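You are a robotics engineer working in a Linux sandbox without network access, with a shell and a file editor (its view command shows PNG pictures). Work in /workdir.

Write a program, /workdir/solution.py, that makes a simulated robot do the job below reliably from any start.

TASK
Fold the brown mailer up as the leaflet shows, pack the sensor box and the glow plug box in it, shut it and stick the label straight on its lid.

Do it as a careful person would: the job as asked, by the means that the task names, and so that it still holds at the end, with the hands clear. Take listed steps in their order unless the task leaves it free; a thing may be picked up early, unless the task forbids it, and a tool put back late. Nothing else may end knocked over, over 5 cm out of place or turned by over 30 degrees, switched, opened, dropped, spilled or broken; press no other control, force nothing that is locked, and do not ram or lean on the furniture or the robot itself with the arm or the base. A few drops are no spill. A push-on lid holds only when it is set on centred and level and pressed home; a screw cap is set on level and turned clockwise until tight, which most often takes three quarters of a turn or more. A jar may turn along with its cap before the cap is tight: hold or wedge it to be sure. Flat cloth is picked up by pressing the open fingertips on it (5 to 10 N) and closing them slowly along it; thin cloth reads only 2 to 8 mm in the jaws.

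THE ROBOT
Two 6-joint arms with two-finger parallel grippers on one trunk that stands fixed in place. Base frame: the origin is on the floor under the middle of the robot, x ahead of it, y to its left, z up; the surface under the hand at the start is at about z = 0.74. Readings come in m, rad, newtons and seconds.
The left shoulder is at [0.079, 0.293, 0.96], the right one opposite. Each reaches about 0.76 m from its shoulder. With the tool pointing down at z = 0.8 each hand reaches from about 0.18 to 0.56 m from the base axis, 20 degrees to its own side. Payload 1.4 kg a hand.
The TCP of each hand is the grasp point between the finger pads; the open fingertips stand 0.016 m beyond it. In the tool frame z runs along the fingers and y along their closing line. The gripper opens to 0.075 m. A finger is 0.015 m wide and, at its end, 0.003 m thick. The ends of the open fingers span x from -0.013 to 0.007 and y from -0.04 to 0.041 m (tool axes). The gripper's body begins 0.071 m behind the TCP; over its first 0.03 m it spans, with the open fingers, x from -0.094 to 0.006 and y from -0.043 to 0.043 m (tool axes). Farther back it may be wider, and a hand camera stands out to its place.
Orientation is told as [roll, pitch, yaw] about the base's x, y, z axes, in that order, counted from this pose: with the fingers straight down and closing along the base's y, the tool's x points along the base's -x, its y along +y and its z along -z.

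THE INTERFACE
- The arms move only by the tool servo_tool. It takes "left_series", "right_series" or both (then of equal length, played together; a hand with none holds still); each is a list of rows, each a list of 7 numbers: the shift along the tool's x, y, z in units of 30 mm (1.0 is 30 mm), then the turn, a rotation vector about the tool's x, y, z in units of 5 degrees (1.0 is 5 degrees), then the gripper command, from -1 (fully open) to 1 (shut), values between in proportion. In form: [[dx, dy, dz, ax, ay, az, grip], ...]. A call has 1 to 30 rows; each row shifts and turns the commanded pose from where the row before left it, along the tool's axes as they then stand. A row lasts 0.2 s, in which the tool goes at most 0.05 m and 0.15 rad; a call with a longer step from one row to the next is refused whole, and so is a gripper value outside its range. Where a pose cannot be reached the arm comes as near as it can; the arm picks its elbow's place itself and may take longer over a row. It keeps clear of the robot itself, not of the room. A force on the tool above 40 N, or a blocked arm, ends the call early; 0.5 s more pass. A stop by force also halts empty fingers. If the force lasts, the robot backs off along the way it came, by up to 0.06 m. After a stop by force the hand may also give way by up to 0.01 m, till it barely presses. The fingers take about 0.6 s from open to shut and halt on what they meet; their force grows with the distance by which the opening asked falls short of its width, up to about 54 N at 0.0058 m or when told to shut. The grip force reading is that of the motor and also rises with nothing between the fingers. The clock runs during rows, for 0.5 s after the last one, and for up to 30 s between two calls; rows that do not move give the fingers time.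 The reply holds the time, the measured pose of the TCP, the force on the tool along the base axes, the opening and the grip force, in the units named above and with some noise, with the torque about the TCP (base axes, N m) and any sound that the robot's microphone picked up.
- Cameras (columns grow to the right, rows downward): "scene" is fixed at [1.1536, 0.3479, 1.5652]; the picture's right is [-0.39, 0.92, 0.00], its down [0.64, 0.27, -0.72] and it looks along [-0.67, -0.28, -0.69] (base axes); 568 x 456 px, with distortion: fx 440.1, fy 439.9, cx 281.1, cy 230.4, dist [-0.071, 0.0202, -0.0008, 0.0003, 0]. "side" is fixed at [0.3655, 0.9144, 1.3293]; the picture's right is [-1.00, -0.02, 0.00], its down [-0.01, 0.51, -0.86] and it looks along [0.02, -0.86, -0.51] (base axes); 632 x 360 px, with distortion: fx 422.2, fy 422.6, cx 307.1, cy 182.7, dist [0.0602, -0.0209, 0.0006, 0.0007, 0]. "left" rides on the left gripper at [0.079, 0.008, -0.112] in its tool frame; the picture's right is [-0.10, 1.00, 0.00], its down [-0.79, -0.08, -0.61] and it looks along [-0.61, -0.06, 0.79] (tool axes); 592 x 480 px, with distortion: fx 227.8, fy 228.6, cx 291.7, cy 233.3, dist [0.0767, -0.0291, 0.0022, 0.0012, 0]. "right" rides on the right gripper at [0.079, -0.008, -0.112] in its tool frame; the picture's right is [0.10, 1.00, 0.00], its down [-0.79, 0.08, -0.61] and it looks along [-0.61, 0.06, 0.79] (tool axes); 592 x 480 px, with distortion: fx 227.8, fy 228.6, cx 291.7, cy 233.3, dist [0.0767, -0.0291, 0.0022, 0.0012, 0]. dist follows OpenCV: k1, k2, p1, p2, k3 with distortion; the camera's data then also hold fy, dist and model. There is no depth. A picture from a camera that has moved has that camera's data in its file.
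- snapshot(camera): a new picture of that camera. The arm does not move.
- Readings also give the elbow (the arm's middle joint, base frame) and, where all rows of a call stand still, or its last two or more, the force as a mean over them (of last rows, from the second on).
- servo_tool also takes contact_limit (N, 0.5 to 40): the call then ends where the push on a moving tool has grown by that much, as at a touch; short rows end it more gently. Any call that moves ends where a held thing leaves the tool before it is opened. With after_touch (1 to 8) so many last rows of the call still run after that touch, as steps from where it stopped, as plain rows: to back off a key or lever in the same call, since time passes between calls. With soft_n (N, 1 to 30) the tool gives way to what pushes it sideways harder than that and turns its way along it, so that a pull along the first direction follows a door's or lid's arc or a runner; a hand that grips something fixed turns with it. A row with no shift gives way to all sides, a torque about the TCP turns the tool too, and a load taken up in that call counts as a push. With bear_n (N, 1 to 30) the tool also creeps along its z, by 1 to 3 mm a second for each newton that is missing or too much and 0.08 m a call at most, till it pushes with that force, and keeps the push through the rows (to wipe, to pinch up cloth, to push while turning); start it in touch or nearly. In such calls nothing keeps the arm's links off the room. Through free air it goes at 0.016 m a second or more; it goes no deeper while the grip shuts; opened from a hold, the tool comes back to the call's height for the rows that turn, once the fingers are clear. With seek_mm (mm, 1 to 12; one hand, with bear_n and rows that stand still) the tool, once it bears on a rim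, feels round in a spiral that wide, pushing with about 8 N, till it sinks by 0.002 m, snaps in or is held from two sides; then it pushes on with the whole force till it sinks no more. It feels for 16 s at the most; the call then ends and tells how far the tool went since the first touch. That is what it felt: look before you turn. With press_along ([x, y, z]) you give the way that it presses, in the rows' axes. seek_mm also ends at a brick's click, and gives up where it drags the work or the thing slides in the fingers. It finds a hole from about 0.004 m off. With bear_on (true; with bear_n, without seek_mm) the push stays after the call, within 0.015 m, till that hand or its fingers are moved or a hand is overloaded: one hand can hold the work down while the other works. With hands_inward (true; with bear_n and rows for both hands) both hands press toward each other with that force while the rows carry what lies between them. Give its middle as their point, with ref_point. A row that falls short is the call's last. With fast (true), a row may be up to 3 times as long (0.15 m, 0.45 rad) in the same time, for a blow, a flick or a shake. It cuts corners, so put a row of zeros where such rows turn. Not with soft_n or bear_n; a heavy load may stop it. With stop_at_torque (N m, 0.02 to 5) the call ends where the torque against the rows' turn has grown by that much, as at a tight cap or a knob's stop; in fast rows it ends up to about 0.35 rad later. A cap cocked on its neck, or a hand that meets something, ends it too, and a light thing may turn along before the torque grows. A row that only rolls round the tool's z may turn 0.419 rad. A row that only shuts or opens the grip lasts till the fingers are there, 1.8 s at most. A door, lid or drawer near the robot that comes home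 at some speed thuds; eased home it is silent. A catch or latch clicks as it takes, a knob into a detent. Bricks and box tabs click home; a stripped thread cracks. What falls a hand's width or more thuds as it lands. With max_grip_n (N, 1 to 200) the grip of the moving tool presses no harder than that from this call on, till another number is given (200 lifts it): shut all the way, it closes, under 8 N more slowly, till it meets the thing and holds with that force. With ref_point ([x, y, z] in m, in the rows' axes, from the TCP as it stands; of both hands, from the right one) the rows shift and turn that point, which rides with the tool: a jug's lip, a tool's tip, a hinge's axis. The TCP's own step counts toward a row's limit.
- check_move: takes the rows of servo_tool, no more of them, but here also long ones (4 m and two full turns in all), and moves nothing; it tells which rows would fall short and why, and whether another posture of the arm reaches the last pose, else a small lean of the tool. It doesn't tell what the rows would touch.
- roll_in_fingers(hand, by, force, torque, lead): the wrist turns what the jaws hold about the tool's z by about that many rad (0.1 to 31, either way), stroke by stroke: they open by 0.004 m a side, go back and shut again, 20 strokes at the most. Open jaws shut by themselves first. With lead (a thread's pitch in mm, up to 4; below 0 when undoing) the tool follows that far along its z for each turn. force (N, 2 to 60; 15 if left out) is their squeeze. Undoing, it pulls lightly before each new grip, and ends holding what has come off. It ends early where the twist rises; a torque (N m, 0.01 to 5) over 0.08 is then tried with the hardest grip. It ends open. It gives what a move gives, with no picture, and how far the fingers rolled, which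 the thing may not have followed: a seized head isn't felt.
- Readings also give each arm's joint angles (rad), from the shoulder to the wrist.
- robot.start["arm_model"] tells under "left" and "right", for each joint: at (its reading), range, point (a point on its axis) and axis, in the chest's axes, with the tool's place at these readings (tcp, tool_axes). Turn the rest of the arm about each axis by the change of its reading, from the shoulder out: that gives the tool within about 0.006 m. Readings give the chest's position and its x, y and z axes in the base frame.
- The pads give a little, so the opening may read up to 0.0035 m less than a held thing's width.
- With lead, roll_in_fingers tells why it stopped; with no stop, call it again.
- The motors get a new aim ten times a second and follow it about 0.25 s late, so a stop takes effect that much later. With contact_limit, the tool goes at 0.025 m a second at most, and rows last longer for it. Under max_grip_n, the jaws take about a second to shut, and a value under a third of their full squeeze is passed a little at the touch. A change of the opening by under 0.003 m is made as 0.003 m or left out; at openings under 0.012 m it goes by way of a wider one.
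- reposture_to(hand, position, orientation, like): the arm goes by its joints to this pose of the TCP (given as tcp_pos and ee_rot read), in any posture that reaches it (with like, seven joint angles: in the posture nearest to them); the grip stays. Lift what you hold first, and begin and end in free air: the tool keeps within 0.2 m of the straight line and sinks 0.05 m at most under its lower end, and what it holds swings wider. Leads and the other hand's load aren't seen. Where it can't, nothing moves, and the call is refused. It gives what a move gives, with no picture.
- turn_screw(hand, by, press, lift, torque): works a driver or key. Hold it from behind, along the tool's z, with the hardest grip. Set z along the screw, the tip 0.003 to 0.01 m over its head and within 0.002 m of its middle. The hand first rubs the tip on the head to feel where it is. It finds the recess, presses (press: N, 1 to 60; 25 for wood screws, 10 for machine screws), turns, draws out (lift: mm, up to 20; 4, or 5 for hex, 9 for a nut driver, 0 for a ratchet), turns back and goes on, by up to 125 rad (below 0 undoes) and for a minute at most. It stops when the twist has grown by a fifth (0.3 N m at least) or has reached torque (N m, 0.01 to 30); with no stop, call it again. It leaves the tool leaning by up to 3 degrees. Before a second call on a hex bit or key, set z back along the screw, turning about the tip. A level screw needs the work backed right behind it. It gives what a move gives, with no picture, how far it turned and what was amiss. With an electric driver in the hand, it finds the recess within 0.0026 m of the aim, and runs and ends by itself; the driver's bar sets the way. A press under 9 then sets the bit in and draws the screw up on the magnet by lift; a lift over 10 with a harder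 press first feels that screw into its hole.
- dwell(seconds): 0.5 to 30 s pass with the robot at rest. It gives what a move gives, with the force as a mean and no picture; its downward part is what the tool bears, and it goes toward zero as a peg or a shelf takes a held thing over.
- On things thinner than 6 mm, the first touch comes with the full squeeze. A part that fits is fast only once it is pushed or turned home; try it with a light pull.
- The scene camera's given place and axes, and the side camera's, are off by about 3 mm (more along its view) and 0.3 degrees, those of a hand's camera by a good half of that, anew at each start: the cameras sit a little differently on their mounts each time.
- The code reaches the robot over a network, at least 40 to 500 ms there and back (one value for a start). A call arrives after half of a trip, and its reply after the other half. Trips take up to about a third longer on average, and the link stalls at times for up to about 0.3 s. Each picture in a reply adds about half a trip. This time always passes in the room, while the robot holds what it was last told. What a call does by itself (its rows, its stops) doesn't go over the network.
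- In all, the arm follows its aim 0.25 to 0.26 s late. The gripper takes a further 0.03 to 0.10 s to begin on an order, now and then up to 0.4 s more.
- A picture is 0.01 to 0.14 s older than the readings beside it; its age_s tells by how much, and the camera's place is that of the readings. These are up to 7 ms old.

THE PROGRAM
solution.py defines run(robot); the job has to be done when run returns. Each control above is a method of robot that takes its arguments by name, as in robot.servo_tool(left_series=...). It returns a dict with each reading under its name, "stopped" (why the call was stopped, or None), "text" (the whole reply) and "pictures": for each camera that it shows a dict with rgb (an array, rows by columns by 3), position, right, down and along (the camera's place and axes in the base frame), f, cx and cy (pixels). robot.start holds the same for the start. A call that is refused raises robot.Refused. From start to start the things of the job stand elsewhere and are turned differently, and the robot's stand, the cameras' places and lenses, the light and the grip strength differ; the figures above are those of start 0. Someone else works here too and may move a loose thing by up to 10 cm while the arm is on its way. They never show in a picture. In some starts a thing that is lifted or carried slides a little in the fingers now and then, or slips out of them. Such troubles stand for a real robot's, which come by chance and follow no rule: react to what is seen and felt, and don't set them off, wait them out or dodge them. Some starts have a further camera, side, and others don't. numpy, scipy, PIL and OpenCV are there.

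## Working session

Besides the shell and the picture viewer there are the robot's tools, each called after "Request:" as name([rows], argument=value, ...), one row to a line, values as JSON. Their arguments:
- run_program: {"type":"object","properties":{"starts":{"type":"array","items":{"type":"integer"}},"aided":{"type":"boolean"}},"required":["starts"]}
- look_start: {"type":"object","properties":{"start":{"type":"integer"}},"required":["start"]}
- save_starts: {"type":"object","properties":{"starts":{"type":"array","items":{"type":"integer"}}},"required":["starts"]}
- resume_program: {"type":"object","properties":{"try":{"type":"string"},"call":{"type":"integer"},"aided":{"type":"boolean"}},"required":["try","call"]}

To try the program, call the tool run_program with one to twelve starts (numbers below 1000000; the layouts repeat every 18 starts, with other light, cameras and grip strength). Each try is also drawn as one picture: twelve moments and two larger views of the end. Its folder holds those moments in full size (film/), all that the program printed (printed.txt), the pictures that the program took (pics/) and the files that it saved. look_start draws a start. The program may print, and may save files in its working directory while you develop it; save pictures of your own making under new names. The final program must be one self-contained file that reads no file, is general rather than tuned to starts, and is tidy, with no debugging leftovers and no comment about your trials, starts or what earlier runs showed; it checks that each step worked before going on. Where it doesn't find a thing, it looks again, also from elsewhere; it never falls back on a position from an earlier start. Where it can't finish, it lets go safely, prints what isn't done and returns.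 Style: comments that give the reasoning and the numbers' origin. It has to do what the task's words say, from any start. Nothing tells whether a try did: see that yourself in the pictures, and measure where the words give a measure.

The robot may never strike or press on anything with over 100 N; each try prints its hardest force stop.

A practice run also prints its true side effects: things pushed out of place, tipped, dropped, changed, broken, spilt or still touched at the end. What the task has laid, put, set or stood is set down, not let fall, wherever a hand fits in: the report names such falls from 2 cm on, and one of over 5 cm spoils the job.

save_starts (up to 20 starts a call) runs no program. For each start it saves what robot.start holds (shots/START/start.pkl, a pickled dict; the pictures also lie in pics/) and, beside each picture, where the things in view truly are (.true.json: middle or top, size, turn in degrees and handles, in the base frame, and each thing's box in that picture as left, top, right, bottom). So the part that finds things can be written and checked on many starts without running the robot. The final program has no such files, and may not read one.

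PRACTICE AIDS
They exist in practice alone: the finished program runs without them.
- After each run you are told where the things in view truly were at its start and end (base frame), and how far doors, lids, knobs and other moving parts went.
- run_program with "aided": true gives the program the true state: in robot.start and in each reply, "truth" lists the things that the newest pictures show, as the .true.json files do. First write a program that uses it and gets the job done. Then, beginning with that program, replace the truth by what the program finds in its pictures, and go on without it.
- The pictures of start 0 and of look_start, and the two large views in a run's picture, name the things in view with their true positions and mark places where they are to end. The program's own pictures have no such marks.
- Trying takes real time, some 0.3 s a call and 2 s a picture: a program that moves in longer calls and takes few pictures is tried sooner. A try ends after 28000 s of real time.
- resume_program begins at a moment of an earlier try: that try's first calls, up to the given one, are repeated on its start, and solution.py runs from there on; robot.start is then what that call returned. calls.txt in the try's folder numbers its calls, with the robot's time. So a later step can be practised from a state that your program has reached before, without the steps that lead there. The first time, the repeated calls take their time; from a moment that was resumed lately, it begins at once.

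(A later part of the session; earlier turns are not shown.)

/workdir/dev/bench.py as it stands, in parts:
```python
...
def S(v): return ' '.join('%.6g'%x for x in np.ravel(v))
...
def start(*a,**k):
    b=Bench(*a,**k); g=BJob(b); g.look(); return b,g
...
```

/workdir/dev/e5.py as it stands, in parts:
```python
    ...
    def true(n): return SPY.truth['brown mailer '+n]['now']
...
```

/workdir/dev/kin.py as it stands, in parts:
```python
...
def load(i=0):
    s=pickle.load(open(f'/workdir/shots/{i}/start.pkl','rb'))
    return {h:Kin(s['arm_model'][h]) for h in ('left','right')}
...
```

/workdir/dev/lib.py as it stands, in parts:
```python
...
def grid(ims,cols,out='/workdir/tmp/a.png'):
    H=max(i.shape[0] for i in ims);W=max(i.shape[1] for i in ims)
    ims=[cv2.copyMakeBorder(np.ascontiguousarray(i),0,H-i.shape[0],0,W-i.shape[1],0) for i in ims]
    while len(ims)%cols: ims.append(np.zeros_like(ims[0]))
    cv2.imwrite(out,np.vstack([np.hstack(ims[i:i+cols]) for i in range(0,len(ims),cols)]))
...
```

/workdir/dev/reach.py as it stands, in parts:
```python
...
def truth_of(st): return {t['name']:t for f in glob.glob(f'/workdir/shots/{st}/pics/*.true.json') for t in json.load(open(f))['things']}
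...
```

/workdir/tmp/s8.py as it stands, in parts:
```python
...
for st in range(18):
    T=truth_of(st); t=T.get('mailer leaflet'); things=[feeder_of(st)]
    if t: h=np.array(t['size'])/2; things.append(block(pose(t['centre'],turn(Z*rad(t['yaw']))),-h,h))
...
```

```bash
cd /workdir && cat dev/bench.py dev/reach.py dev/lib.py dev/dry.py; cat tmp/b2.py; cat tmp/f.sh
```

```text
"""My own rough bench model (from my measurements) with a robot-like interface, to try motions quickly."""
import os; os.environ['MUJOCO_GL']='disable'; os.environ['OPENBLAS_NUM_THREADS']='1'
from scipy.spatial import ConvexHull
import sys; sys.path.insert(0,'/workdir/dev')
import mujoco, pickle, copy
from lib import *
_D=pickle.load(open('/workdir/runs/005_start5/log.pkl','rb')); MODEL,CHEST=_D['model'],_D['chest']; del _D
def S(v): return ' '.join('%.6g'%x for x in np.ravel(v))
def Q(R): return S(Rotation.from_matrix(R).as_quat()[[3,0,1,2]])
def slab(rows,s): return np.array([(x,s*y,z) for z,x0,x1,t in rows for x in (x0,x1) for y in (0,t)])/1000
BENCH_BOXES={'sensor box':((75,42,21),0.06,'0.1 0.6 0.2 1'),'glow plug box':((115,30,19),0.05,'0.1 0.2 0.8 1')}
def xml(place,boxes,P):
    A=[];B=[];ACT=[];EQ=[]
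    def mesh(name,V,extra): A.append(f'<mesh name="{name}" vertex="{S(V)}"/>'); return f'<geom type="mesh" mesh="{name}" {extra}/>'
    def panel(n):
        par,pt,ax,o=PANELS[n]; o=o.copy(); k=n.replace(' ','_')
        if n=='front': o=np.array([(-90,-54),(90,-54),(90,-120.3),(-90,-120.3)])/1000
        if 'outer' in n: o[:,1]*=0.995
        if 0: o=np.array([(a,b) for a in (o[:,0].min(),o[:,0].max()) for b in (o[:,1].min(),o[:,1].max())])
        V=np.vstack([np.c_[o,np.full(len(o),z)] for z in (0.0001,CARD-0.0001)])
        s=f'<body name="{k}" '+(f'pos="{place[0]} {place[1]} {TABLE}" quat="{Q(turn(Z*place[2]))}"><freejoint name="mailer"/>' if n=='floor' else '>')
        if n!='floor':
            L=np.ptp(o@ax[:2]) if 'wing' not in n else 0.096
            s+=f'<joint name="{k}" pos="{S(pt)}" axis="{S(ax)}" range="-1.22 3.3" stiffness="{P["k"]*L*10}" damping="{0.03*L*2}" armature="0.00005" frictionloss="0.01" solreffriction="0.004 1" solimpfriction="0.99 0.999 0.001"/>'
        ex=f'class="card" density="{P["rho"]}"'
        if len(o)==4 and 'inner' not in n and 'top' not in n: c=(V.max(0)+V.min(0))/2; s+=f'<geom type="box" pos="{S(c)}" size="{S(np.ptp(V,axis=0)/2)}" {ex}/>'
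        else: s+=mesh(k,V,ex)
        return s+''.join(panel(m) for m in NAMES if PANELS[m][0]==n)+'</body>'
    B.append(panel('floor'))
    for n,(x,y,a) in boxes.items():
        sz,kg,c=BENCH_BOXES[n]; B.append(f'<body name="{n}" pos="{x} {y} {TABLE+sz[2]/2000}" quat="{Q(turn(Z*a))}"><freejoint/><geom type="box" size="{S(np.array(sz)/2000)}" mass="{kg}" rgba="{c}" contype="1" conaffinity="7" friction="0.4"/></body>')
    for i,h in enumerate(HANDS):
        ch=Chain(MODEL[h],np.array(CHEST)); T,pts,axs=ch.links(ch.at); s=''; cc=f'class="arm" contype="{2<<i}" conaffinity="{7-(2<<i)}"'
        hub=pts[4]+axs[4]*((apply(T,[-0.044,0,0])-pts[4])@axs[4]); cm=np.vstack([pts[1:],apply(T,[-0.044,0,-0.135])])
        for j in range(6):
            s+=f'<body name="{h}{j}" gravcomp="1"><inertial pos="{S(cm[j])}" mass="{max(LINK_KG[j],0.2)}" diaginertia="0.001 0.001 0.001"/><joint name="{h}{j}" pos="{S(pts[j])}" axis="{S(axs[j])}" ref="{ch.at[j]}" range="{S(ch.range[j])}" frictionloss="{LAG[j]*STIFFNESS[j]*P["jf"]}" solreffriction="0.004 1" solimpfriction="0.99 0.999 0.001" armature="{0.03 if j<3 else 0.005}"/>'
            if j==1: s+=f'<geom type="capsule" fromto="{S(pts[1])} {S(pts[2])}" size="0.035" {cc}/>'
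            if j==2: s+=f'<geom type="capsule" fromto="{S(pts[2])} {S(pts[3])}" size="0.033" {cc}/>'
            if j==3: s+=f'<geom type="capsule" fromto="{S(pts[3])} {S(hub+unit(pts[4]-hub)*0.05)}" size="0.03" {cc}/>'
            if j==4: s+=f'<geom type="capsule" fromto="{S(hub)} {S(hub+unit(pts[4]-hub)*0.055)}" size="0.032" {cc}/>'
            ACT.append(f'<position joint="{h}{j}" kp="{P["ks"]/(1/STIFFNESS[j]+FLEX[j])}" kv="{7 if j<3 else 1.0}"/>')
        s+=f'<body name="{h}tip" pos="{S(T[:3,3])}" quat="{Q(T[:3,:3])}" gravcomp="1">'
        s+=f'<geom type="box" pos="-0.04 0 -0.087" size="0.054 0.045 0.015" mass="0.001" {cc}/><geom type="capsule" fromto="-0.044 0 -0.12 -0.044 0 -0.175" size="0.031" mass="0.001" {cc}/>'
        s+=f'<geom type="capsule" fromto="-0.02 0 -0.137 0.08 0 -0.137" size="0.006" mass="0.001" {cc}/><geom type="box" pos="0.088 0 -0.136" size="0.014 0.014 0.014" mass="0.001" {cc}/>'
        for sg,n in ((1,'a'),(-1,'b')):
            s+=f'<body name="{h}{n}" gravcomp="1"><joint name="{h}{n}" type="slide" axis="0 {sg} 0" range="0 0.0376" armature="0.3" damping="20"/>'
            s+=mesh(f'{h}{n}1',slab([(0,-4,7,2.8),(-3,-6,8,3.6),(-16,-10,9,7.5),(-50,-12,12,17),(-72,-12,13,21)],sg),f'mass="0.02" {cc}')
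            s+=mesh(f'{h}{n}2',slab([(-15,-9,0,7),(-33,-30,0,11),(-50,-49,0,17),(-72,-70,0,21)],sg),f'mass="0.02" {cc}')
            s+=mesh(f'{h}{n}3',slab([(-56,-55,-50,18),(-62,-94,-50,20),(-72,-94,-50,21)],sg),f'mass="0.02" {cc}')+'</body>'
        B.append(s+'</body>'*7); EQ.append(f'<joint joint1="{h}a" joint2="{h}b" solref="0.004 1" solimp="0.99 0.999 0.001"/>')
        ACT.append(f'<position joint="{h}a" kp="18000" kv="200" forcerange="-108 108"/>')
    return f'''<mujoco><compiler angle="radian"/><option timestep="0.002" integrator="implicitfast" cone="elliptic" impratio="10" noslip_iterations="3"><flag multiccd="enable"/></option>
<visual><global offwidth="900" offheight="700"/><headlight ambient=".45 .45 .45" diffuse=".5 .5 .5" specular="0 0 0"/></visual>
<default><geom solref="0.008 1" solimp="0.95 0.99 0.0005"/><default class="card"><geom rgba=".8 .6 .35 1" friction="{P["mc"]}" contype="1" conaffinity="7"/></default>
<default class="arm"><geom rgba=".35 .35 .38 1" friction="{P["mf"]}"/></default></default><asset>{"".join(A)}</asset>
<worldbody><light pos="1 0.6 2" dir="-0.6 -0.5 -1" diffuse=".3 .3 .3" directional="true" castshadow="false"/><geom name="table" type="plane" pos="0 0 {TABLE}" size="1 1 .1" rgba=".8 .8 .78 1" friction="{P["mt"]}" priority="1" contype="1" conaffinity="7"/>
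<geom name="beam" type="box" pos="{S((BEAM[1]+BEAM[2])/2)}" size="{S((BEAM[2]-BEAM[1])/2)}" rgba=".3 .3 .3 .4" contype="1" conaffinity="7"/>{"".join(B)}</worldbody>
<equality>{"".join(EQ)}</equality><actuator>{"".join(ACT)}</actuator></mujoco>'''
PAR=dict(k=0.15,rho=170,mt=0.4,mc=0.4,mf=0.6,jf=0.9,ks=1.0,share=0.55)
class Bench:
    Refused=RuntimeError
    def __init__(s,place=(0.37,0,-90),angles={},boxes={},**P):
        s.P={**PAR,**P}; s.m=m=mujoco.MjModel.from_xml_string(xml((place[0],place[1],rad(place[2])),boxes,s.P)); s.d=d=mujoco.MjData(m); s.boxes=list(boxes); s.boxes0=boxes
        s.ch={h:Chain(MODEL[h],np.array(CHEST)) for h in HANDS}; s.ad={h:m.joint(h+'0').qposadr[0] for h in HANDS}
        s.cj=np.array([m.joint(n.replace(' ','_')).qposadr[0] for n in CREASES]); s.ci=np.array([m.joint(n.replace(' ','_')).id for n in CREASES]); s.k0=m.jnt_stiffness[s.ci].copy()
        for n,a in angles.items():
            for k,c in enumerate(CREASES):
                if c==n or c.endswith(' '+n): d.qpos[s.cj[k]]=rad(a)
        m.qpos_spring[s.cj]=d.qpos[s.cj]; s.peak=0; m.dof_frictionloss[m.jnt_dofadr[s.ci]]=s.k0*rad(0.7)
        s.cmd={};s.aim={};s.w={};s.wt={}; s.locked=set(); s.n=0; s.film=[]; s.ren=None; s.hits={}
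        for i,h in enumerate(HANDS):
            q=s.ch[h].angles(tool([0.32,-SIDE[h]*0.3,0.98],-X)); d.qpos[s.ad[h]:][:8]=[*q,0.0375,0.0375]; s.aim[h]=q; s.cmd[h]=s.ch[h].tip(q)@inverse(TIP); s.w[h]=s.wt[h]=0.075; d.ctrl[7*i:7*i+7]=[*q,0.0375]
        s.latch(); s.wait(0.3); s.start=s.read(); s.start.update({'arm_model':MODEL,'chest position':CHEST,'pictures':{}})
    def latch(s):
        for side in HANDS:
            k=[CREASES.index(f'{side} {n}') for n in ('outer','top','inner')]
            if side in s.locked: continue
            e=apply(inverse(s.body('floor'))@s.body(side+'_inner'),mm(SIDE[side]*END_X,0,1.4))
            if abs(e[0])>0.0845 and e[2]<0.007 and s.d.qpos[s.cj[k[1]]]+s.d.qpos[s.cj[k[2]]]>2.8:
                s.locked.add(side); s.m.qpos_spring[s.cj[k]]=np.pi/2; s.m.jnt_stiffness[s.ci[k]]=8; s.click=True
    def crease(s):
        free=s.m.jnt_stiffness[s.ci]<5; a=s.d.qpos[s.cj]; r=s.m.qpos_spring[s.cj]; y=rad(10); k=s.P['share']
        lo=k*(a-y); hi=k*(a+y); r=np.where(a>0,np.maximum(r,lo),np.minimum(r,hi))
        r=r+(a>0)*np.maximum((k+0.1)*(a-y)-r,0)*0.01/13+(a<0)*np.minimum((k+0.1)*(a+y)-r,0)*0.01/13
        r=np.where(r>0,np.minimum(r,np.maximum(a+1.2*y,0)),np.maximum(r,np.minimum(a-1.2*y,0)))
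        s.m.qpos_spring[s.cj[free]]=r[free]
    def body(s,n): b=s.d.body(n); return pose(b.xpos,b.xmat.reshape(3,3))
    def tick(s):
        m,d=s.m,s.d
        for i,h in enumerate(HANDS):
            d.ctrl[7*i:7*i+6]+=0.1*(s.aim[h]-d.ctrl[7*i:7*i+6]); s.w[h]+=np.clip(s.wt[h]-s.w[h],-0.00125,0.00125); d.ctrl[7*i+6]=s.w[h]/2
        mujoco.mj_step(m,d,5)
        a=d.qpos[s.cj]; s.crease()
        if a.max()>1.3: s.latch()
    def wait(s,t):
        for _ in range(int(t*100)): s.tick()
    def read(s):
        r={'time_s':s.d.time,'stopped':None,'text':'','pictures':{}}
        for i,h in enumerate(HANDS):
            q=s.d.qpos[s.ad[h]:][:6].copy(); q=q+(s.d.ctrl[7*i:7*i+6]-q)*FLEX/(1/STIFFNESS+FLEX); r[h+'_joint angles']=list(np.insert(q,2,0)); r[h+'_gripper_width']=2*s.d.qpos[s.ad[h]+6]; r[h+'_finger_force']=abs(s.d.actuator_force[7*i+6])/2
            r[h+'_contact_force']=-np.linalg.lstsq(s.ch[h].jacobian(q).T,s.d.actuator_force[7*i:7*i+6],rcond=None)[0][:3]
        return r
    def servo_tool(s,max_grip_n=None,contact_limit=None,**kw):
        s.n+=1; rows={h:kw[h+'_series'] for h in HANDS if h+'_series' in kw}; short={}; s.click=False
        for k in range(len(next(iter(rows.values())))):
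            new={}
            for h,R in rows.items():
                r=np.array(R[k]); assert np.linalg.norm(r[:3])*0.03<=0.0501 and np.linalg.norm(r[3:6])*rad(5)<=0.1501,('long row',r)
                s.cmd[h]=s.cmd[h]@pose(r[:3]*0.03,turn(r[3:6]*rad(5))); q=s.ch[h].angles(s.cmd[h]@TIP); miss=-s.ch[h].margin(q); q=s.aim[h] if miss>0.5 else np.clip(q,*s.ch[h].range.T); new[h]=(s.aim[h],q)
                if miss>0.004: short[h+' hand out of reach']=miss
                s.wt[h]=(1-r[6])/2*0.075-(0.006 if r[6]>0.999 else 0)
                if max_grip_n: s.m.actuator_forcerange[7*HANDS.index(h)+6,0]=-2*min(54,max_grip_n)
            for t in range(20):
                for h,(a,b) in new.items(): s.aim[h]=a+(b-a)*(t+1)/20
                s.tick()
            s.note()
        s.wait(0.7); s.note(); r={**s.read(),**short}
        if s.click: r['sound']='click'
        return r
    def dwell(s,seconds): s.wait(seconds); return s.read()
    def contacts(s,least=0.3):
        out={}; f=np.zeros(6)
        for i,c in enumerate(s.d.contact):
            mujoco.mj_contactForce(s.m,s.d,i,f); n=tuple(s.m.geom(g).name or s.m.body(s.m.geom_bodyid[g]).name for g in c.geom); out[n]=out.get(n,0)+f[0]
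        return {k:v for k,v in out.items() if v>least}
    def note(s):
        for k,v in s.contacts().items():
            if any(n[-1].isdigit() or n.endswith('tip') for n in k) or 'beam' in k or (k[0][:-1] in HANDS and k[1][:-1] in HANDS): s.hits[k]=max(s.hits.get(k,0),v)
    def state(s):
        T=s.body('floor'); return np.r_[T[:2,3],np.arctan2(T[1,0],T[0,0]),s.d.qpos[s.cj]]
    def text(s):
        x=s.state(); T=s.body('floor'); ab=lambda n:''.join(w[0] for w in n.split()).upper() if ' ' in n else n
        return f'({x[0]*1000:.0f},{x[1]*1000:.0f},{deg(x[2]):.0f}) up {1000*(T[2,3]-TABLE):.0f} tilt {deg(np.arccos(min(1,T[2,2]))):.0f} '+' '.join(f'{ab(n)}={deg(a):.0f}' for n,a in zip(CREASES,x[3:]) if abs(a)>0.05)
    def shot(s,label='',az=0,el=30,span=0.44,size=(360,270)):
        m,d=s.m,s.d
        if s.ren is None:
            s.ren=[]; sph=unit(np.array([(np.cos(a)*np.cos(e),np.sin(a)*np.cos(e),np.sin(e)) for a in rad(np.arange(0,360,45)) for e in rad([-60,0,60])]))
                t,z=m.geom_type[g],m.geom_size[g]
                if t==7: i=m.geom_dataid[g]; V=m.mesh_vert[m.mesh_vertadr[i]:][:m.mesh_vertnum[i]].astype(float)
                elif t==6 and m.geom(g).name!='beam': V=np.array([(a,b,c) for a in(-1,1) for b in(-1,1) for c in(-1,1)])*z
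                elif t==3 and m.body(m.geom_bodyid[g]).name[-1] not in '12': V=np.vstack([sph*z[0]+Z*z[1],sph*z[0]-Z*z[1]])
                else: continue
                H=ConvexHull(V); s.ren.append((g,V,H.simplices,H.equations[:,:3]))
        x=s.state(); a=x[2]+rad(90+az); f=np.r_[np.cos(rad(el))*heading(a)[:2],-np.sin(rad(el))]; r=heading(a-np.pi/2); R=np.array([r,np.cross(f,r),f]); w,h=size
        im=np.full((h,w,3),225,np.uint8); zb=np.full((h,w),9.0); c=np.array([x[0],x[1],0.815])
        for g,V,F,N in s.ren:
            G=d.geom_xmat[g].reshape(3,3); P=(V@G.T+d.geom_xpos[g]-c)@R.T; uv=P[:,:2]*w/span+[w/2,h/2]; n=N@G.T@R.T; col=m.geom_rgba[g][2::-1]*255; bn=m.body(m.geom_bodyid[g]).name
            if 'ear' in bn or 'wing' in bn or bn=='tuck' or 'inner' in bn: col=col*[0.8,0.85,1.1]
            for t,nn in zip(F,n):
                if nn[2]>-1e-3: continue
                p=uv[t]; lo=np.maximum(np.floor(p.min(0)).astype(int),0); hi=np.minimum(np.ceil(p.max(0)).astype(int)+1,size)
                if (hi<=lo).any(): continue
                k=np.zeros((hi[1]-lo[1],hi[0]-lo[0]),np.uint8); cv2.fillConvexPoly(k,((p-lo)*8).astype(np.int32),1,shift=3)
                z=np.clip(P[t[0],2]-(nn[0]*(np.arange(lo[0],hi[0])[None]-p[0,0])+nn[1]*(np.arange(lo[1],hi[1])[:,None]-p[0,1]))*span/w/nn[2],P[t,2].min(),P[t,2].max())
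                Zb=zb[lo[1]:hi[1],lo[0]:hi[0]]; ok=(k>0)&(z<Zb); Zb[ok]=z[ok]; im[lo[1]:hi[1],lo[0]:hi[0]][ok]=np.clip(col*(0.7+0.5*nn@unit([0.4,-0.7,-0.6])),0,255)
        im[np.abs(cv2.Laplacian(np.minimum(zb,1),cv2.CV_64F))>0.012]//=2; cv2.putText(im,label,(3,14),0,0.5,(0,0,255),1); s.film.append(im)
    def save(s): return dict(d=copy.copy(s.d),spring=s.m.qpos_spring.copy(),k=s.m.jnt_stiffness.copy(),fr=s.m.actuator_forcerange.copy(),py=copy.deepcopy((s.cmd,s.aim,s.w,s.wt,s.locked,s.peak)))
    def load(s,st):
        s.d=copy.copy(st['d']); s.m.qpos_spring[:]=st['spring']; s.m.jnt_stiffness[:]=st['k']; s.m.actuator_forcerange[:]=st['fr']; s.cmd,s.aim,s.w,s.wt,s.locked,s.peak=copy.deepcopy(st['py'])
class BJob(Job):
    noise=0
    def look(s,*a,**k):
        x=s.robot.state()
        for n in s.robot.boxes:
            T=s.robot.body(n); h=np.array(BENCH_BOXES[n][0])/2000; s.things[n]=block(shifted(T,-h[2]*Z),h*[-1,-1,0],h*[1,1,2])
            if np.linalg.norm(T[:2,3]-x[:2])<0.08: del s.things[n]; M=inverse(s.robot.body('floor'))@T; print('   ',n,M[:3,3]*1000,deg(turn_of(M[:3,:3])).round())
        s.tracker.x[:len(x)]=x+s.noise*np.r_[0.001,0.001,0.007,np.full(len(x)-3,0.03)]*np.random.randn(len(x))
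    show=None
    def trace(s,label,az=None,el=30):
        if s.show is not None and label not in s.show: return
        b=s.robot; c={k:v for k,v in b.contacts().items() if any(n[:-1] in HANDS or n[:-3] in HANDS for n in k)}
        print(f'{label:9s} t={b.d.time:.0f}',b.text(),'|',' '.join(f'{k[0]}/{k[1]}:{v:.0f}' for k,v in c.items()).replace('right','R').replace('left','L'),'| hits '+' '.join(f'{k[0]}/{k[1]}:{v:.0f}' for k,v in b.hits.items()) if b.hits else ''); b.hits={}
        for a in ([] if az is None else np.atleast_1d(az)): b.shot(label,a,el)
def start(*a,**k):
    b=Bench(*a,**k); g=BJob(b); g.look(); return b,g
def keep(b,g,name): pickle.dump((b.save(),{h:{k:v for k,v in a.__dict__.items() if k!='chain'} for h,a in g.arms.items()},g.tracker.x,g.reading,b.P,b.boxes0),open(f'/workdir/tmp/bench_{name}.pkl','wb'))
def again(name):
    st,arms,x,r,P,boxes=pickle.load(open(f'/workdir/tmp/bench_{name}.pkl','rb')); b,g=start(boxes=boxes,**P); b.load(st); g.tracker.x=x; g.reading=r
    for h in HANDS: g.arms[h].__dict__.update(arms[h])
    return b,g
import contextlib,traceback,time
@contextlib.contextmanager
def trial(b,cols=4):
    t0=time.time()
    try: yield
    except Exception: traceback.print_exc(limit=-6); b.shot('error',60)
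    print('%.0fs calls %d'%(time.time()-t0,b.n))
    if b.film: grid(b.film,cols)
import sys; sys.path.insert(0,'/workdir/dev')
from bench import *
CH={h:Chain(MODEL[h],np.array(CHEST)) for h in HANDS}
def frames(P):
    P=np.array(P,float); T=np.zeros((len(P),4,4)); c,s=np.cos(rad(P[:,2])),np.sin(rad(P[:,2]))
    T[:,0,0]=T[:,1,1]=c; T[:,0,1]=-s; T[:,1,0]=s; T[:,2,2]=T[:,3,3]=1; T[:,:2,3]=P[:,:2]; T[:,2,3]=TABLE; return T
def judge(hand,aim,P):
    q=CH[hand].angles(frames(P)@aim.at); m=CH[hand].margin(q); qq=np.nan_to_num(q)
    slack=np.minimum(qq-CH[hand].range[:,0],CH[hand].range[:,1]-qq); m=np.where(m==-1,-1,np.minimum(m,(3.1-qq[:,2]-0.0)*9))
    return m,slack.argmin(1)+1,clearance(arm_balls(CH[hand],qq,aim.width or 0),[BEAM])
def table(needs,P):
    print(' '*14+' '.join('%3.0f,%3.0f,%4.0f'%(p[0]*100,p[1]*100,p[2]) for p in P))
    for name,hand,aim in needs:
        m,j,c=judge(hand,aim,P); print('%-13s '%name+' '.join('   far      ' if a==-1 else ('%4.0f J%d '%(deg(a),b))+('B%3.0f'%(d*1000) if d<0.03 else '    ') for a,b,d in zip(m,j,c)))
def region(needs,yaws,xs=np.arange(0.46,0.27,-0.03),ys=np.arange(0.18,-0.13,-0.03)):
    rows=['']*len(xs)
    for yaw in yaws:
        P=[(x,y,yaw) for x in xs for y in ys]; sc=np.full(len(P),9.)
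        for name,hand,aim in needs:
            m,j,c=judge(hand,aim,P); sc=np.minimum(sc,np.minimum(deg(m)/2,c*1000/4))
        for i,r in enumerate(sc.reshape(len(xs),-1)): rows[i]+=''.join('.' if v<0 else str(int(v)) for v in r)+'  '
    print('     '+''.join('%-13d'%y for y in yaws)); print('\n'.join('%.2f '%x+r for x,r in zip(xs,rows)))
def mkstate(cx,cy,yaw,**ang):
    x=np.r_[cx,cy,rad(yaw),np.zeros(len(CREASES))]
    for n,a in ang.items():
        n=n.replace('_',' ')
        for k,c in enumerate(CREASES):
            if c==n or c.endswith(' '+n): x[3+k]=rad(a)
    return x
def off_panel(C,name,T):
    p=apply(inverse(T),C); o=PANELS[name][3]; e=np.roll(o,-1,0)-o; w=p[...,None,:2]-o
    t=np.clip((w*e).sum(-1)/(e*e).sum(-1),0,1); d=np.linalg.norm(w-t[...,None]*e,axis=-1).min(-1); cr=e[:,0]*w[...,1]-e[:,1]*w[...,0]
    ins=(np.abs(p[...,0])<0.09)&(p[...,1]<-0.054)&(p[...,1]>-0.1203) if name=='front' else (cr>=-2e-5).all(-1)|(cr<=2e-5).all(-1)
    return np.hypot(np.where(ins,0,d),np.maximum(np.abs(p[...,2]-CARD/2)-CARD/2,0))
def rate(hand,Ts,states,width=0,skip=2,names=NAMES,other=None):
    """Ts (N,4,4) in mailer frame -> joint margin deg, clearance mm from panels, table, beam, other; worst over states"""
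    out=np.full((len(Ts),5),999.)
    for i,st in enumerate(states):
        P=panel_poses(st); q=CH[hand].angles(P['floor']@Ts); m=CH[hand].margin(q); out[:,0]=np.minimum(out[:,0],deg(m)); ok=out[:,0]>0
        if not ok.any(): break
        C,r=arm_balls(CH[hand],q[ok],width); keep=np.ones(len(r),bool); keep[:skip]=False; keep[9:9+skip]=False; Ck,rk=C[:,keep],r[keep]
        new=np.c_[np.min([(off_panel(Ck,n,P[n])-rk).min(1) for n in names],0),(Ck[...,2]-rk-TABLE).min(1),clearance((C,r),[BEAM]),
                  np.ones(len(C)) if other is None else apart((C,r),arm_balls(CH[OTHER[hand]],CH[OTHER[hand]].angles(P['floor']@other.at),other.width or 0))]*1000
        out[ok,1:]=np.minimum(out[ok,1:],new)
    return out
def search(hand,side,points,states,cams=range(-180,180,15),leans=range(0,70,8),tos=range(-180,180,15),top=5,need=(15,8,5,20,35),**k):
    G=[(p,c,l,t) for p in points for l in leans for t in (tos if l else [0]) for c in cams]
    Ts=np.array([at(side,g[0],*g[1:]).at for g in G]); R=rate(hand,Ts,states,**k); sc=np.where(R[:,0]>0,(R/np.array(need)).min(1),-9)
    for i in np.argsort(-sc)[:top]: print('  %.2f'%sc[i],G[i],R[i].round().astype(int))
def truth_of(st): return {t['name']:t for f in glob.glob(f'/workdir/shots/{st}/pics/*.true.json') for t in json.load(open(f))['things']}
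def feeder_of(st):
    t=truth_of(st)['label']; return block(pose(t['centre'],turn(Z*rad(t['yaw']))),mm(-62,-42,-75),mm(62,105,12))
def table2(needs,P,things):
    print('   '+' '.join('%3.0f,%3.0f,%4.0f    '%(p[0]*100,p[1]*100,p[2]) for p in P))
    for k,(hand,aim) in enumerate(needs):
        m,j,c=judge(hand,aim,P); f=clearance(arm_balls(CH[hand],np.nan_to_num(CH[hand].angles(frames(P)@aim.at)),aim.width or 0),things)
        if min(m.min()/0.35,c.min()/0.03,f.min()/0.03)<1: print('%2d '%k+' '.join('   far          ' if a==-1 else ('%3.0f J%d '%(deg(a),b) if a<0.35 else ' '*7)+('B%3.0f'%(d*1000) if d<0.03 else '    ')+(' F%3.0f'%(e*1000) if e<0.03 else '     ') for a,b,d,e in zip(m,j,c,f)))
import glob, pickle, sys, json, os
sys.path.insert(0,'/workdir/tmp')
for _f in sorted(glob.glob('/workdir/src/*.py')): exec(compile(open(_f).read(),_f,'exec'))
np.set_printoptions(precision=2,suppress=True,linewidth=200)
def draw(view,state,sc=1):
    im=cv2.resize(view.rgb[:,:,::-1],None,fx=sc,fy=sc,interpolation=cv2.INTER_CUBIC); poses=panel_poses(state)
    frames = np.array([poses[name] for name in NAMES])[RIM_OWNER]
    P = np.einsum("nij,nj->ni", frames[:, :3, :3], RIM_PLACE) + frames[:, :3, 3]
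    hid=hidden_by_panels(poses,view.eye,P,RIM_OWNER)
    for uv in view.project(P[~hid]): cv2.circle(im,tuple((((uv+0.5)*sc-0.5)*8).astype(int)),4,(255,0,0),-1,cv2.LINE_AA,3)
    return im
def grid(ims,cols,out='/workdir/tmp/a.png'):
    H=max(i.shape[0] for i in ims);W=max(i.shape[1] for i in ims)
    ims=[cv2.copyMakeBorder(np.ascontiguousarray(i),0,H-i.shape[0],0,W-i.shape[1],0) for i in ims]
    while len(ims)%cols: ims.append(np.zeros_like(ims[0]))
    cv2.imwrite(out,np.vstack([np.hstack(ims[i:i+cols]) for i in range(0,len(ims),cols)]))
def load(run):
    D=pickle.load(open(f'/workdir/runs/{run}/log.pkl','rb'))
    D['chains']={h:Chain(D['model'][h],np.array(D['chest'])) for h in HANDS}
    D['snaps']=[e for e in D['log'] if 'pic' in e]
    return D
def getview(D,e):
    p=dict(e['pic']); p['rgb']=cv2.imdecode(np.frombuffer(p['rgb'],np.uint8),1)
    v=View(e['kw']['camera'],p,e['q']); tr=Tracker(D['chains']); tr.x=e['x'].copy(); tr.cov=e['cov'].copy(); tr.place(v); v.widths=e['w']
    return v,tr
# runs solution.py against an ideal robot that only follows its commands (reach and room checks)
import sys,os; os.chdir('/workdir/tmp'); exec(open('/workdir/solution.py').read())
class Ideal:
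    start={}; Refused=RuntimeError
    def read(s):
        r=dict(SPY.last); r['stopped']=None; r.pop('heard',None)
        for h,a in SPY.rig.arms.items(): r[h+'_joint angles']=list(np.insert(a.q+a.bend(),2,0)); r[h+'_gripper_width']=a.width
        return r
    def servo_tool(s,**k): return s.read()
    dwell=servo_tool
    def snapshot(s,camera): return {'pictures':{camera:{'rgb':np.zeros((4,4,3),np.uint8)}}}
Aided.look=lambda s,*a:None; say=lambda *a:None
run(Ideal())
import sys; sys.path.insert(0,'/workdir/dev')
from bench import *
ckpt=lambda g,n:keep(b,g,n); say=print
exec(open('/workdir/dev/x9.py').read())
if len(sys.argv)>1: b,g=again(sys.argv[1]); g.look()
else: b,g=start((0.466,0.002,-77),{'front':89,'back':89,'lid':-15,'tuck':20,'inner':90,'ear':90,'outer':90,'top':90},{'sensor box':(0.391,0.435,rad(142)),'glow plug box':(0.537,0.412,rad(44))})
with trial(b): experiment(g)
sed 's/LFE=[0-9]* LBE=[0-9]*//;s/LO=[0-9]* LT=[0-9]* LI=[0-9]* RFE=[0-9]* RBE=[0-9]*//;s/RO=[0-9]* RT=[0-9]* RI=[0-9]*//;s/up -*0 tilt 0 //;s/  */ /g' | grep -v 'box \['
```

```bash
cd /workdir && ls runs | tail -60 | tr '\n' ' '; du -sh runs; df -h . | tail -1; ls shots/0 shots/0/pics; python3 -c "
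import json
for t in json.load(open('shots/0/pics/000_scene.true.json'))[:]:
    if 'mailer ' not in t['name'] : print(t)
" | cut -c1-400; nproc; free -g
```

```text
002_start16 003_start16 004_start16 004_start4 005_start5 006_start5 007_start5 008_start5 009_start5 010_start5 011_start5 012_start5 013_start5 014_start5 015_start5 016_start5 017_start5 018_start5 019_start5 020_start5 021_start5 022_start5 023_start1 024_start1 025_start1 026_start1 027_start1 028_start1 029_start1 030_start1 031_start1 032_start1 033_start1 034_start1 035_start1 036_start1 037_start1 038_start1 039_start1 040_start1 041_start1 042_start1 043_start1 044_start1 045_start1 046_start1 047_start1 048_start1 049_start1 050_start1 379M	runs
/dev/vda        252G  1.9G   80G   3% /
shots/0:
pics
start.pkl

shots/0/pics:
000_left.json
000_left.png
000_left.true.json
000_right.json
000_right.png
000_right.true.json
000_scene.json
000_scene.png
000_scene.true.json
000_side.json
000_side.png
000_side.true.json
2
               total        used        free      shared  buff/cache   available
Mem:               3           0           3           0           0           3
Swap:              0           0           0Traceback (most recent call last):
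  File "<string>", line 3, in <module>
    for t in json.load(open('shots/0/pics/000_scene.true.json'))[:]:
             ~~~~~~~~~~~~~~~~~~~~~~~~~~~~~~~~~~~~~~~~~~~~~~~~~~~^^^
KeyError: slice(None, None, None)
```

```bash
cd /workdir && cat tmp/lay.py; python3 - <<'E'
import sys; sys.path.insert(0,'dev')
from reach import *
for st in range(18):
    T=truth_of(st); S=pickle.load(open(f'shots/{st}/start.pkl','rb'))
    print(st,' '.join('%s(%.2f,%.2f,%4.0f)'%(n[0],*T[n]['centre'][:2],T[n]['yaw']) if n in T else n[0]+'(none)' for n in('brown mailer','sensor box','glow plug box','label')),np.array(S['pictures']['scene']['position']).round(2),np.array(S['pictures']['side']['position']).round(2) if 'side' in S['pictures'] else '')
print([n for n in T if 'mailer ' not in n])
ims=[cv2.resize(cv2.imread(f'shots/{s}/pics/000_scene.png'),(380,305)) for s in range(0,18,2)]
grid(ims,3)
E
```

```text
import sys; sys.path.insert(0,'/workdir/dev')
from lib import *
ims=[]
for s in range(18):
    st=pickle.load(open(f'shots/{s}/start.pkl','rb')); v=View('scene',st['pictures']['scene'],None); c=0.004
    xs=np.arange(0.9,0.05,-c); ys=np.arange(0.65,-0.65,-c); P=np.stack([*np.meshgrid(xs,ys,indexing='ij'),np.full((len(xs),len(ys)),TABLE)],-1); uv=v.project(P).astype('f4')
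    im=cv2.remap(v.rgb[:,:,::-1],uv[...,0],uv[...,1],cv2.INTER_LINEAR)
    px=lambda p:(int((0.65-p[1])/c),int((0.9-p[0])/c))
    for x in (0.2,0.4,0.6):
        for y in (-0.4,-0.2,0,0.2,0.4): cv2.circle(im,px((x,y)),1,(0,0,255),-1)
    T={t['name']:t for f in glob.glob(f'shots/{s}/pics/*.true.json') for t in json.load(open(f))['things']}
    l=T['label']; a=rad(l['yaw']); F=pose(l['centre'],turn(Z*a)); cv2.polylines(im,[np.array([px(p) for p in apply(F,mm(-28,-40,0)*np.array([[1,1,1],[-1,1,1],[-1,-1,1],[1,-1,1]]))])],True,(255,0,0))
    cv2.putText(im,str(s),(3,14),0,0.5,(0,0,255),2); ims.append(im)
grid(ims,4)
0 b(0.54,-0.05,  40) s(0.58,0.28,  66) g(0.37,0.36, -57) l(0.50,-0.43,-101) [1.15 0.35 1.57] [0.37 0.91 1.33]
1 b(0.47,0.09, -44) s(0.39,0.43, 142) g(0.53,0.42,  44) l(0.48,-0.33, -94) [0.34 0.77 1.54] [ 0.05 -1.12  1.31]
2 b(0.43,-0.10, -69) s(0.39,0.26,-134) g(0.50,0.13,-135) l(0.33,-0.43,-103) [ 0.08 -0.97  1.78] [0.12 0.79 1.07]
3 b(0.44,0.11, -64) s(0.51,0.55, 140) g(0.40,0.46,  75) l(0.38,-0.27, -92) [-0.12  1.12  1.64] [-0.05 -1.04  1.28]
4 b(0.41,0.01, -65) s(0.34,0.43, -40) g(0.44,0.28,-174) l(0.37,-0.36, -97) [-0.17  1.03  2.2 ] [-0.06  1.24  1.21]
5 b(0.34,0.00, -88) s(0.43,0.48, -87) g(0.46,0.29, 173) l(0.40,-0.41,-106) [ 0.29 -0.76  1.5 ] [0.12 0.92 1.27]
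6 b(0.54,0.08,  35) s(0.70,0.41, 102) g(0.43,0.46,-153) l(0.42,-0.30, -55) [ 0.28 -0.71  1.43] [0.21 0.97 1.09]
7 b(0.38,0.20,-132) s(0.45,0.45,-117) g(0.27,0.42, -67) l(0.46,-0.19,-115) [0.97 0.28 1.55] [ 0.18 -0.73  1.08]
8 b(0.26,-0.08,-105) s(0.40,0.23, -88) g(0.36,0.38, -37) l(0.24,-0.45, -70) [ 0.18 -0.76  1.59] [0.37 0.95 1.13]
9 b(0.32,0.13, 150) s(0.36,0.41,  86) g(0.43,0.29, 165) l(0.52,-0.29,-128) [ 1.2  -0.    1.85] [ 0.24 -0.82  1.12]
10 b(0.28,-0.06,-148) s(0.28,0.24,  53) g(0.35,0.12, -44) l(0.31,-0.49, -87) [ 0.94 -0.35  1.62] [ 0.03 -1.01  1.12]
11 b(0.45,0.05, 165) s(0.40,0.47, 146) g(0.45,0.34, -86) l(0.32,-0.33,-101) [-0.08 -0.78  1.84] [-0.13  1.21  1.4 ]
12 b(0.44,0.04, 103) s(0.49,0.31,-175) g(0.58,0.42, -36) l(0.52,-0.31, -56) [0.42 0.86 1.36] [0.15 1.66 1.28]
13 b(0.41,-0.02,-115) s(0.60,0.34,  41) g(0.39,0.29,  -3) l(0.51,-0.37, -68) [0.17 0.56 1.65] [ 0.19 -1.18  1.26]
14 b(0.28,0.08, -88) s(0.36,0.34,-100) g(0.52,0.30, -65) l(0.43,-0.22,-110) [0.25 0.76 1.49] [0.74 0.87 1.08]
15 b(0.37,0.09,-111) s(0.58,0.22,-171) g(0.31,0.39, -64) l(0.41,-0.33, -85) [0.18 0.8  1.4 ] [ 0.16 -0.82  1.13]
16 b(0.39,-0.00, -55) s(0.56,0.31,  61) g(0.42,0.29, -31) l(0.32,-0.41,-119) [0.19 0.73 1.42] [ 0.11 -0.93  1.13]
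17 b(0.26,-0.04, -90) s(0.28,0.33, -10) g(0.49,0.20, 177) l(0.32,-0.41, -89) [0.1  0.75 1.37] [ 0.19 -0.9   1.29]
['brown mailer', 'sensor box', 'glow plug box', 'label']
```

View /workdir/tmp/a.png

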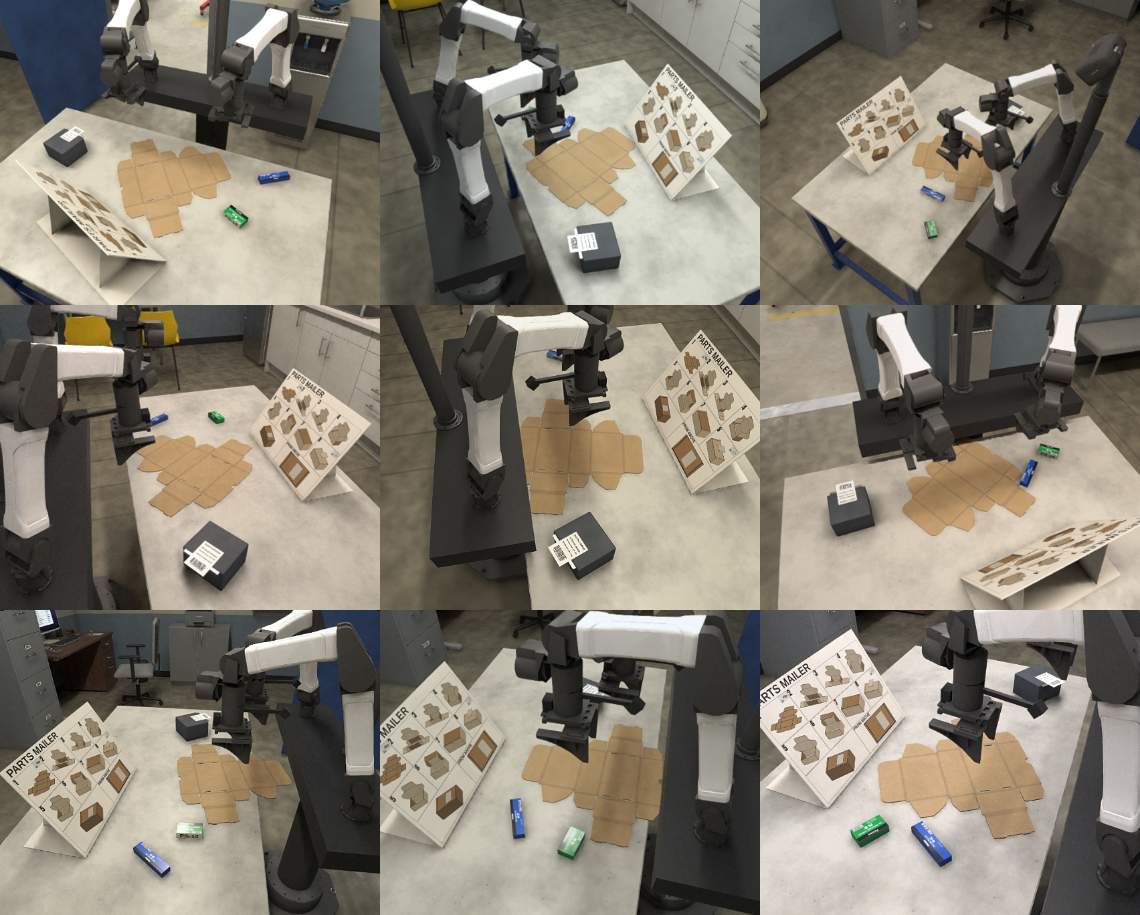

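```bash
cd /workdir && python3 - <<'E'
import sys; sys.path.insert(0,'dev')
from lib import *
for run in ('024_start1','005_start5','004_start4','004_start16'):
    try: D=pickle.load(open(f'runs/{run}/log.pkl','rb'))
    except Exception as e: print(run,e); continue
    try:
        names={t['name']:t for e in D['log'] if e.get('truth') for t in e['truth']}
        print(run,[n for n in names if not n.startswith('brown mailer ')], names.get('mailer leaflet'))
    except Exception as e: print(run,repr(e))
D=load('050_start1'); names={t['name']:t for e in D['log'] if e.get('truth') for t in e['truth']}
for n in ('label','sensor box','brown mailer','brown mailer lid','mailer leaflet'): print(names.get(n))
ims=[cv2.imread(f'shots/{s}/pics/000_{c}.png') for s,c in((8,'left'),(8,'right'),(0,'left'),(7,'right'))]
grid(ims,2)
E
ls runs/050_start1; grep -ril leaflet runs/*/*.txt | head -3
```

```text
024_start1 ['brown mailer', 'sensor box', 'glow plug box', 'label', 'label feeder'] None
005_start5 ['brown mailer', 'sensor box', 'glow plug box', 'label', 'label feeder'] None
004_start4 [Errno 2] No such file or directory: 'runs/004_start4/log.pkl'
004_start16 [Errno 2] No such file or directory: 'runs/004_start16/log.pkl'
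{'name': 'label', 'centre': [0.407, -0.005, 0.808], 'size': [0.056, 0.08, 0.0], 'yaw': -87.0, 'tilt': 3, 'foot_top_z': [0.806, 0.81]}
None
{'name': 'brown mailer', 'centre': [0.404, 0.015, 0.741], 'size': [0.186, 0.108, 0.003], 'yaw': -94.0, 'tilt': 0, 'foot_top_z': [0.74, 0.743]}
{'name': 'brown mailer lid', 'centre': [0.404, 0.014, 0.806], 'moves': 'turns', 'axis': [-0.07, -1.0, 0.0], 'pivot': [0.456, 0.011, 0.808], 'now': 91.5, 'shut_open': [90.0, 0.0]}
{'name': 'mailer leaflet', 'centre': [0.856, 0.003, 0.873], 'size': [0.42, 0.193, 0.265], 'yaw': -92.0, 'tilt': 0, 'foot_top_z': [0.74, 1.005]}
calls.txt
film
film.png
log.pkl
pics
printed.txt
solution.py
```

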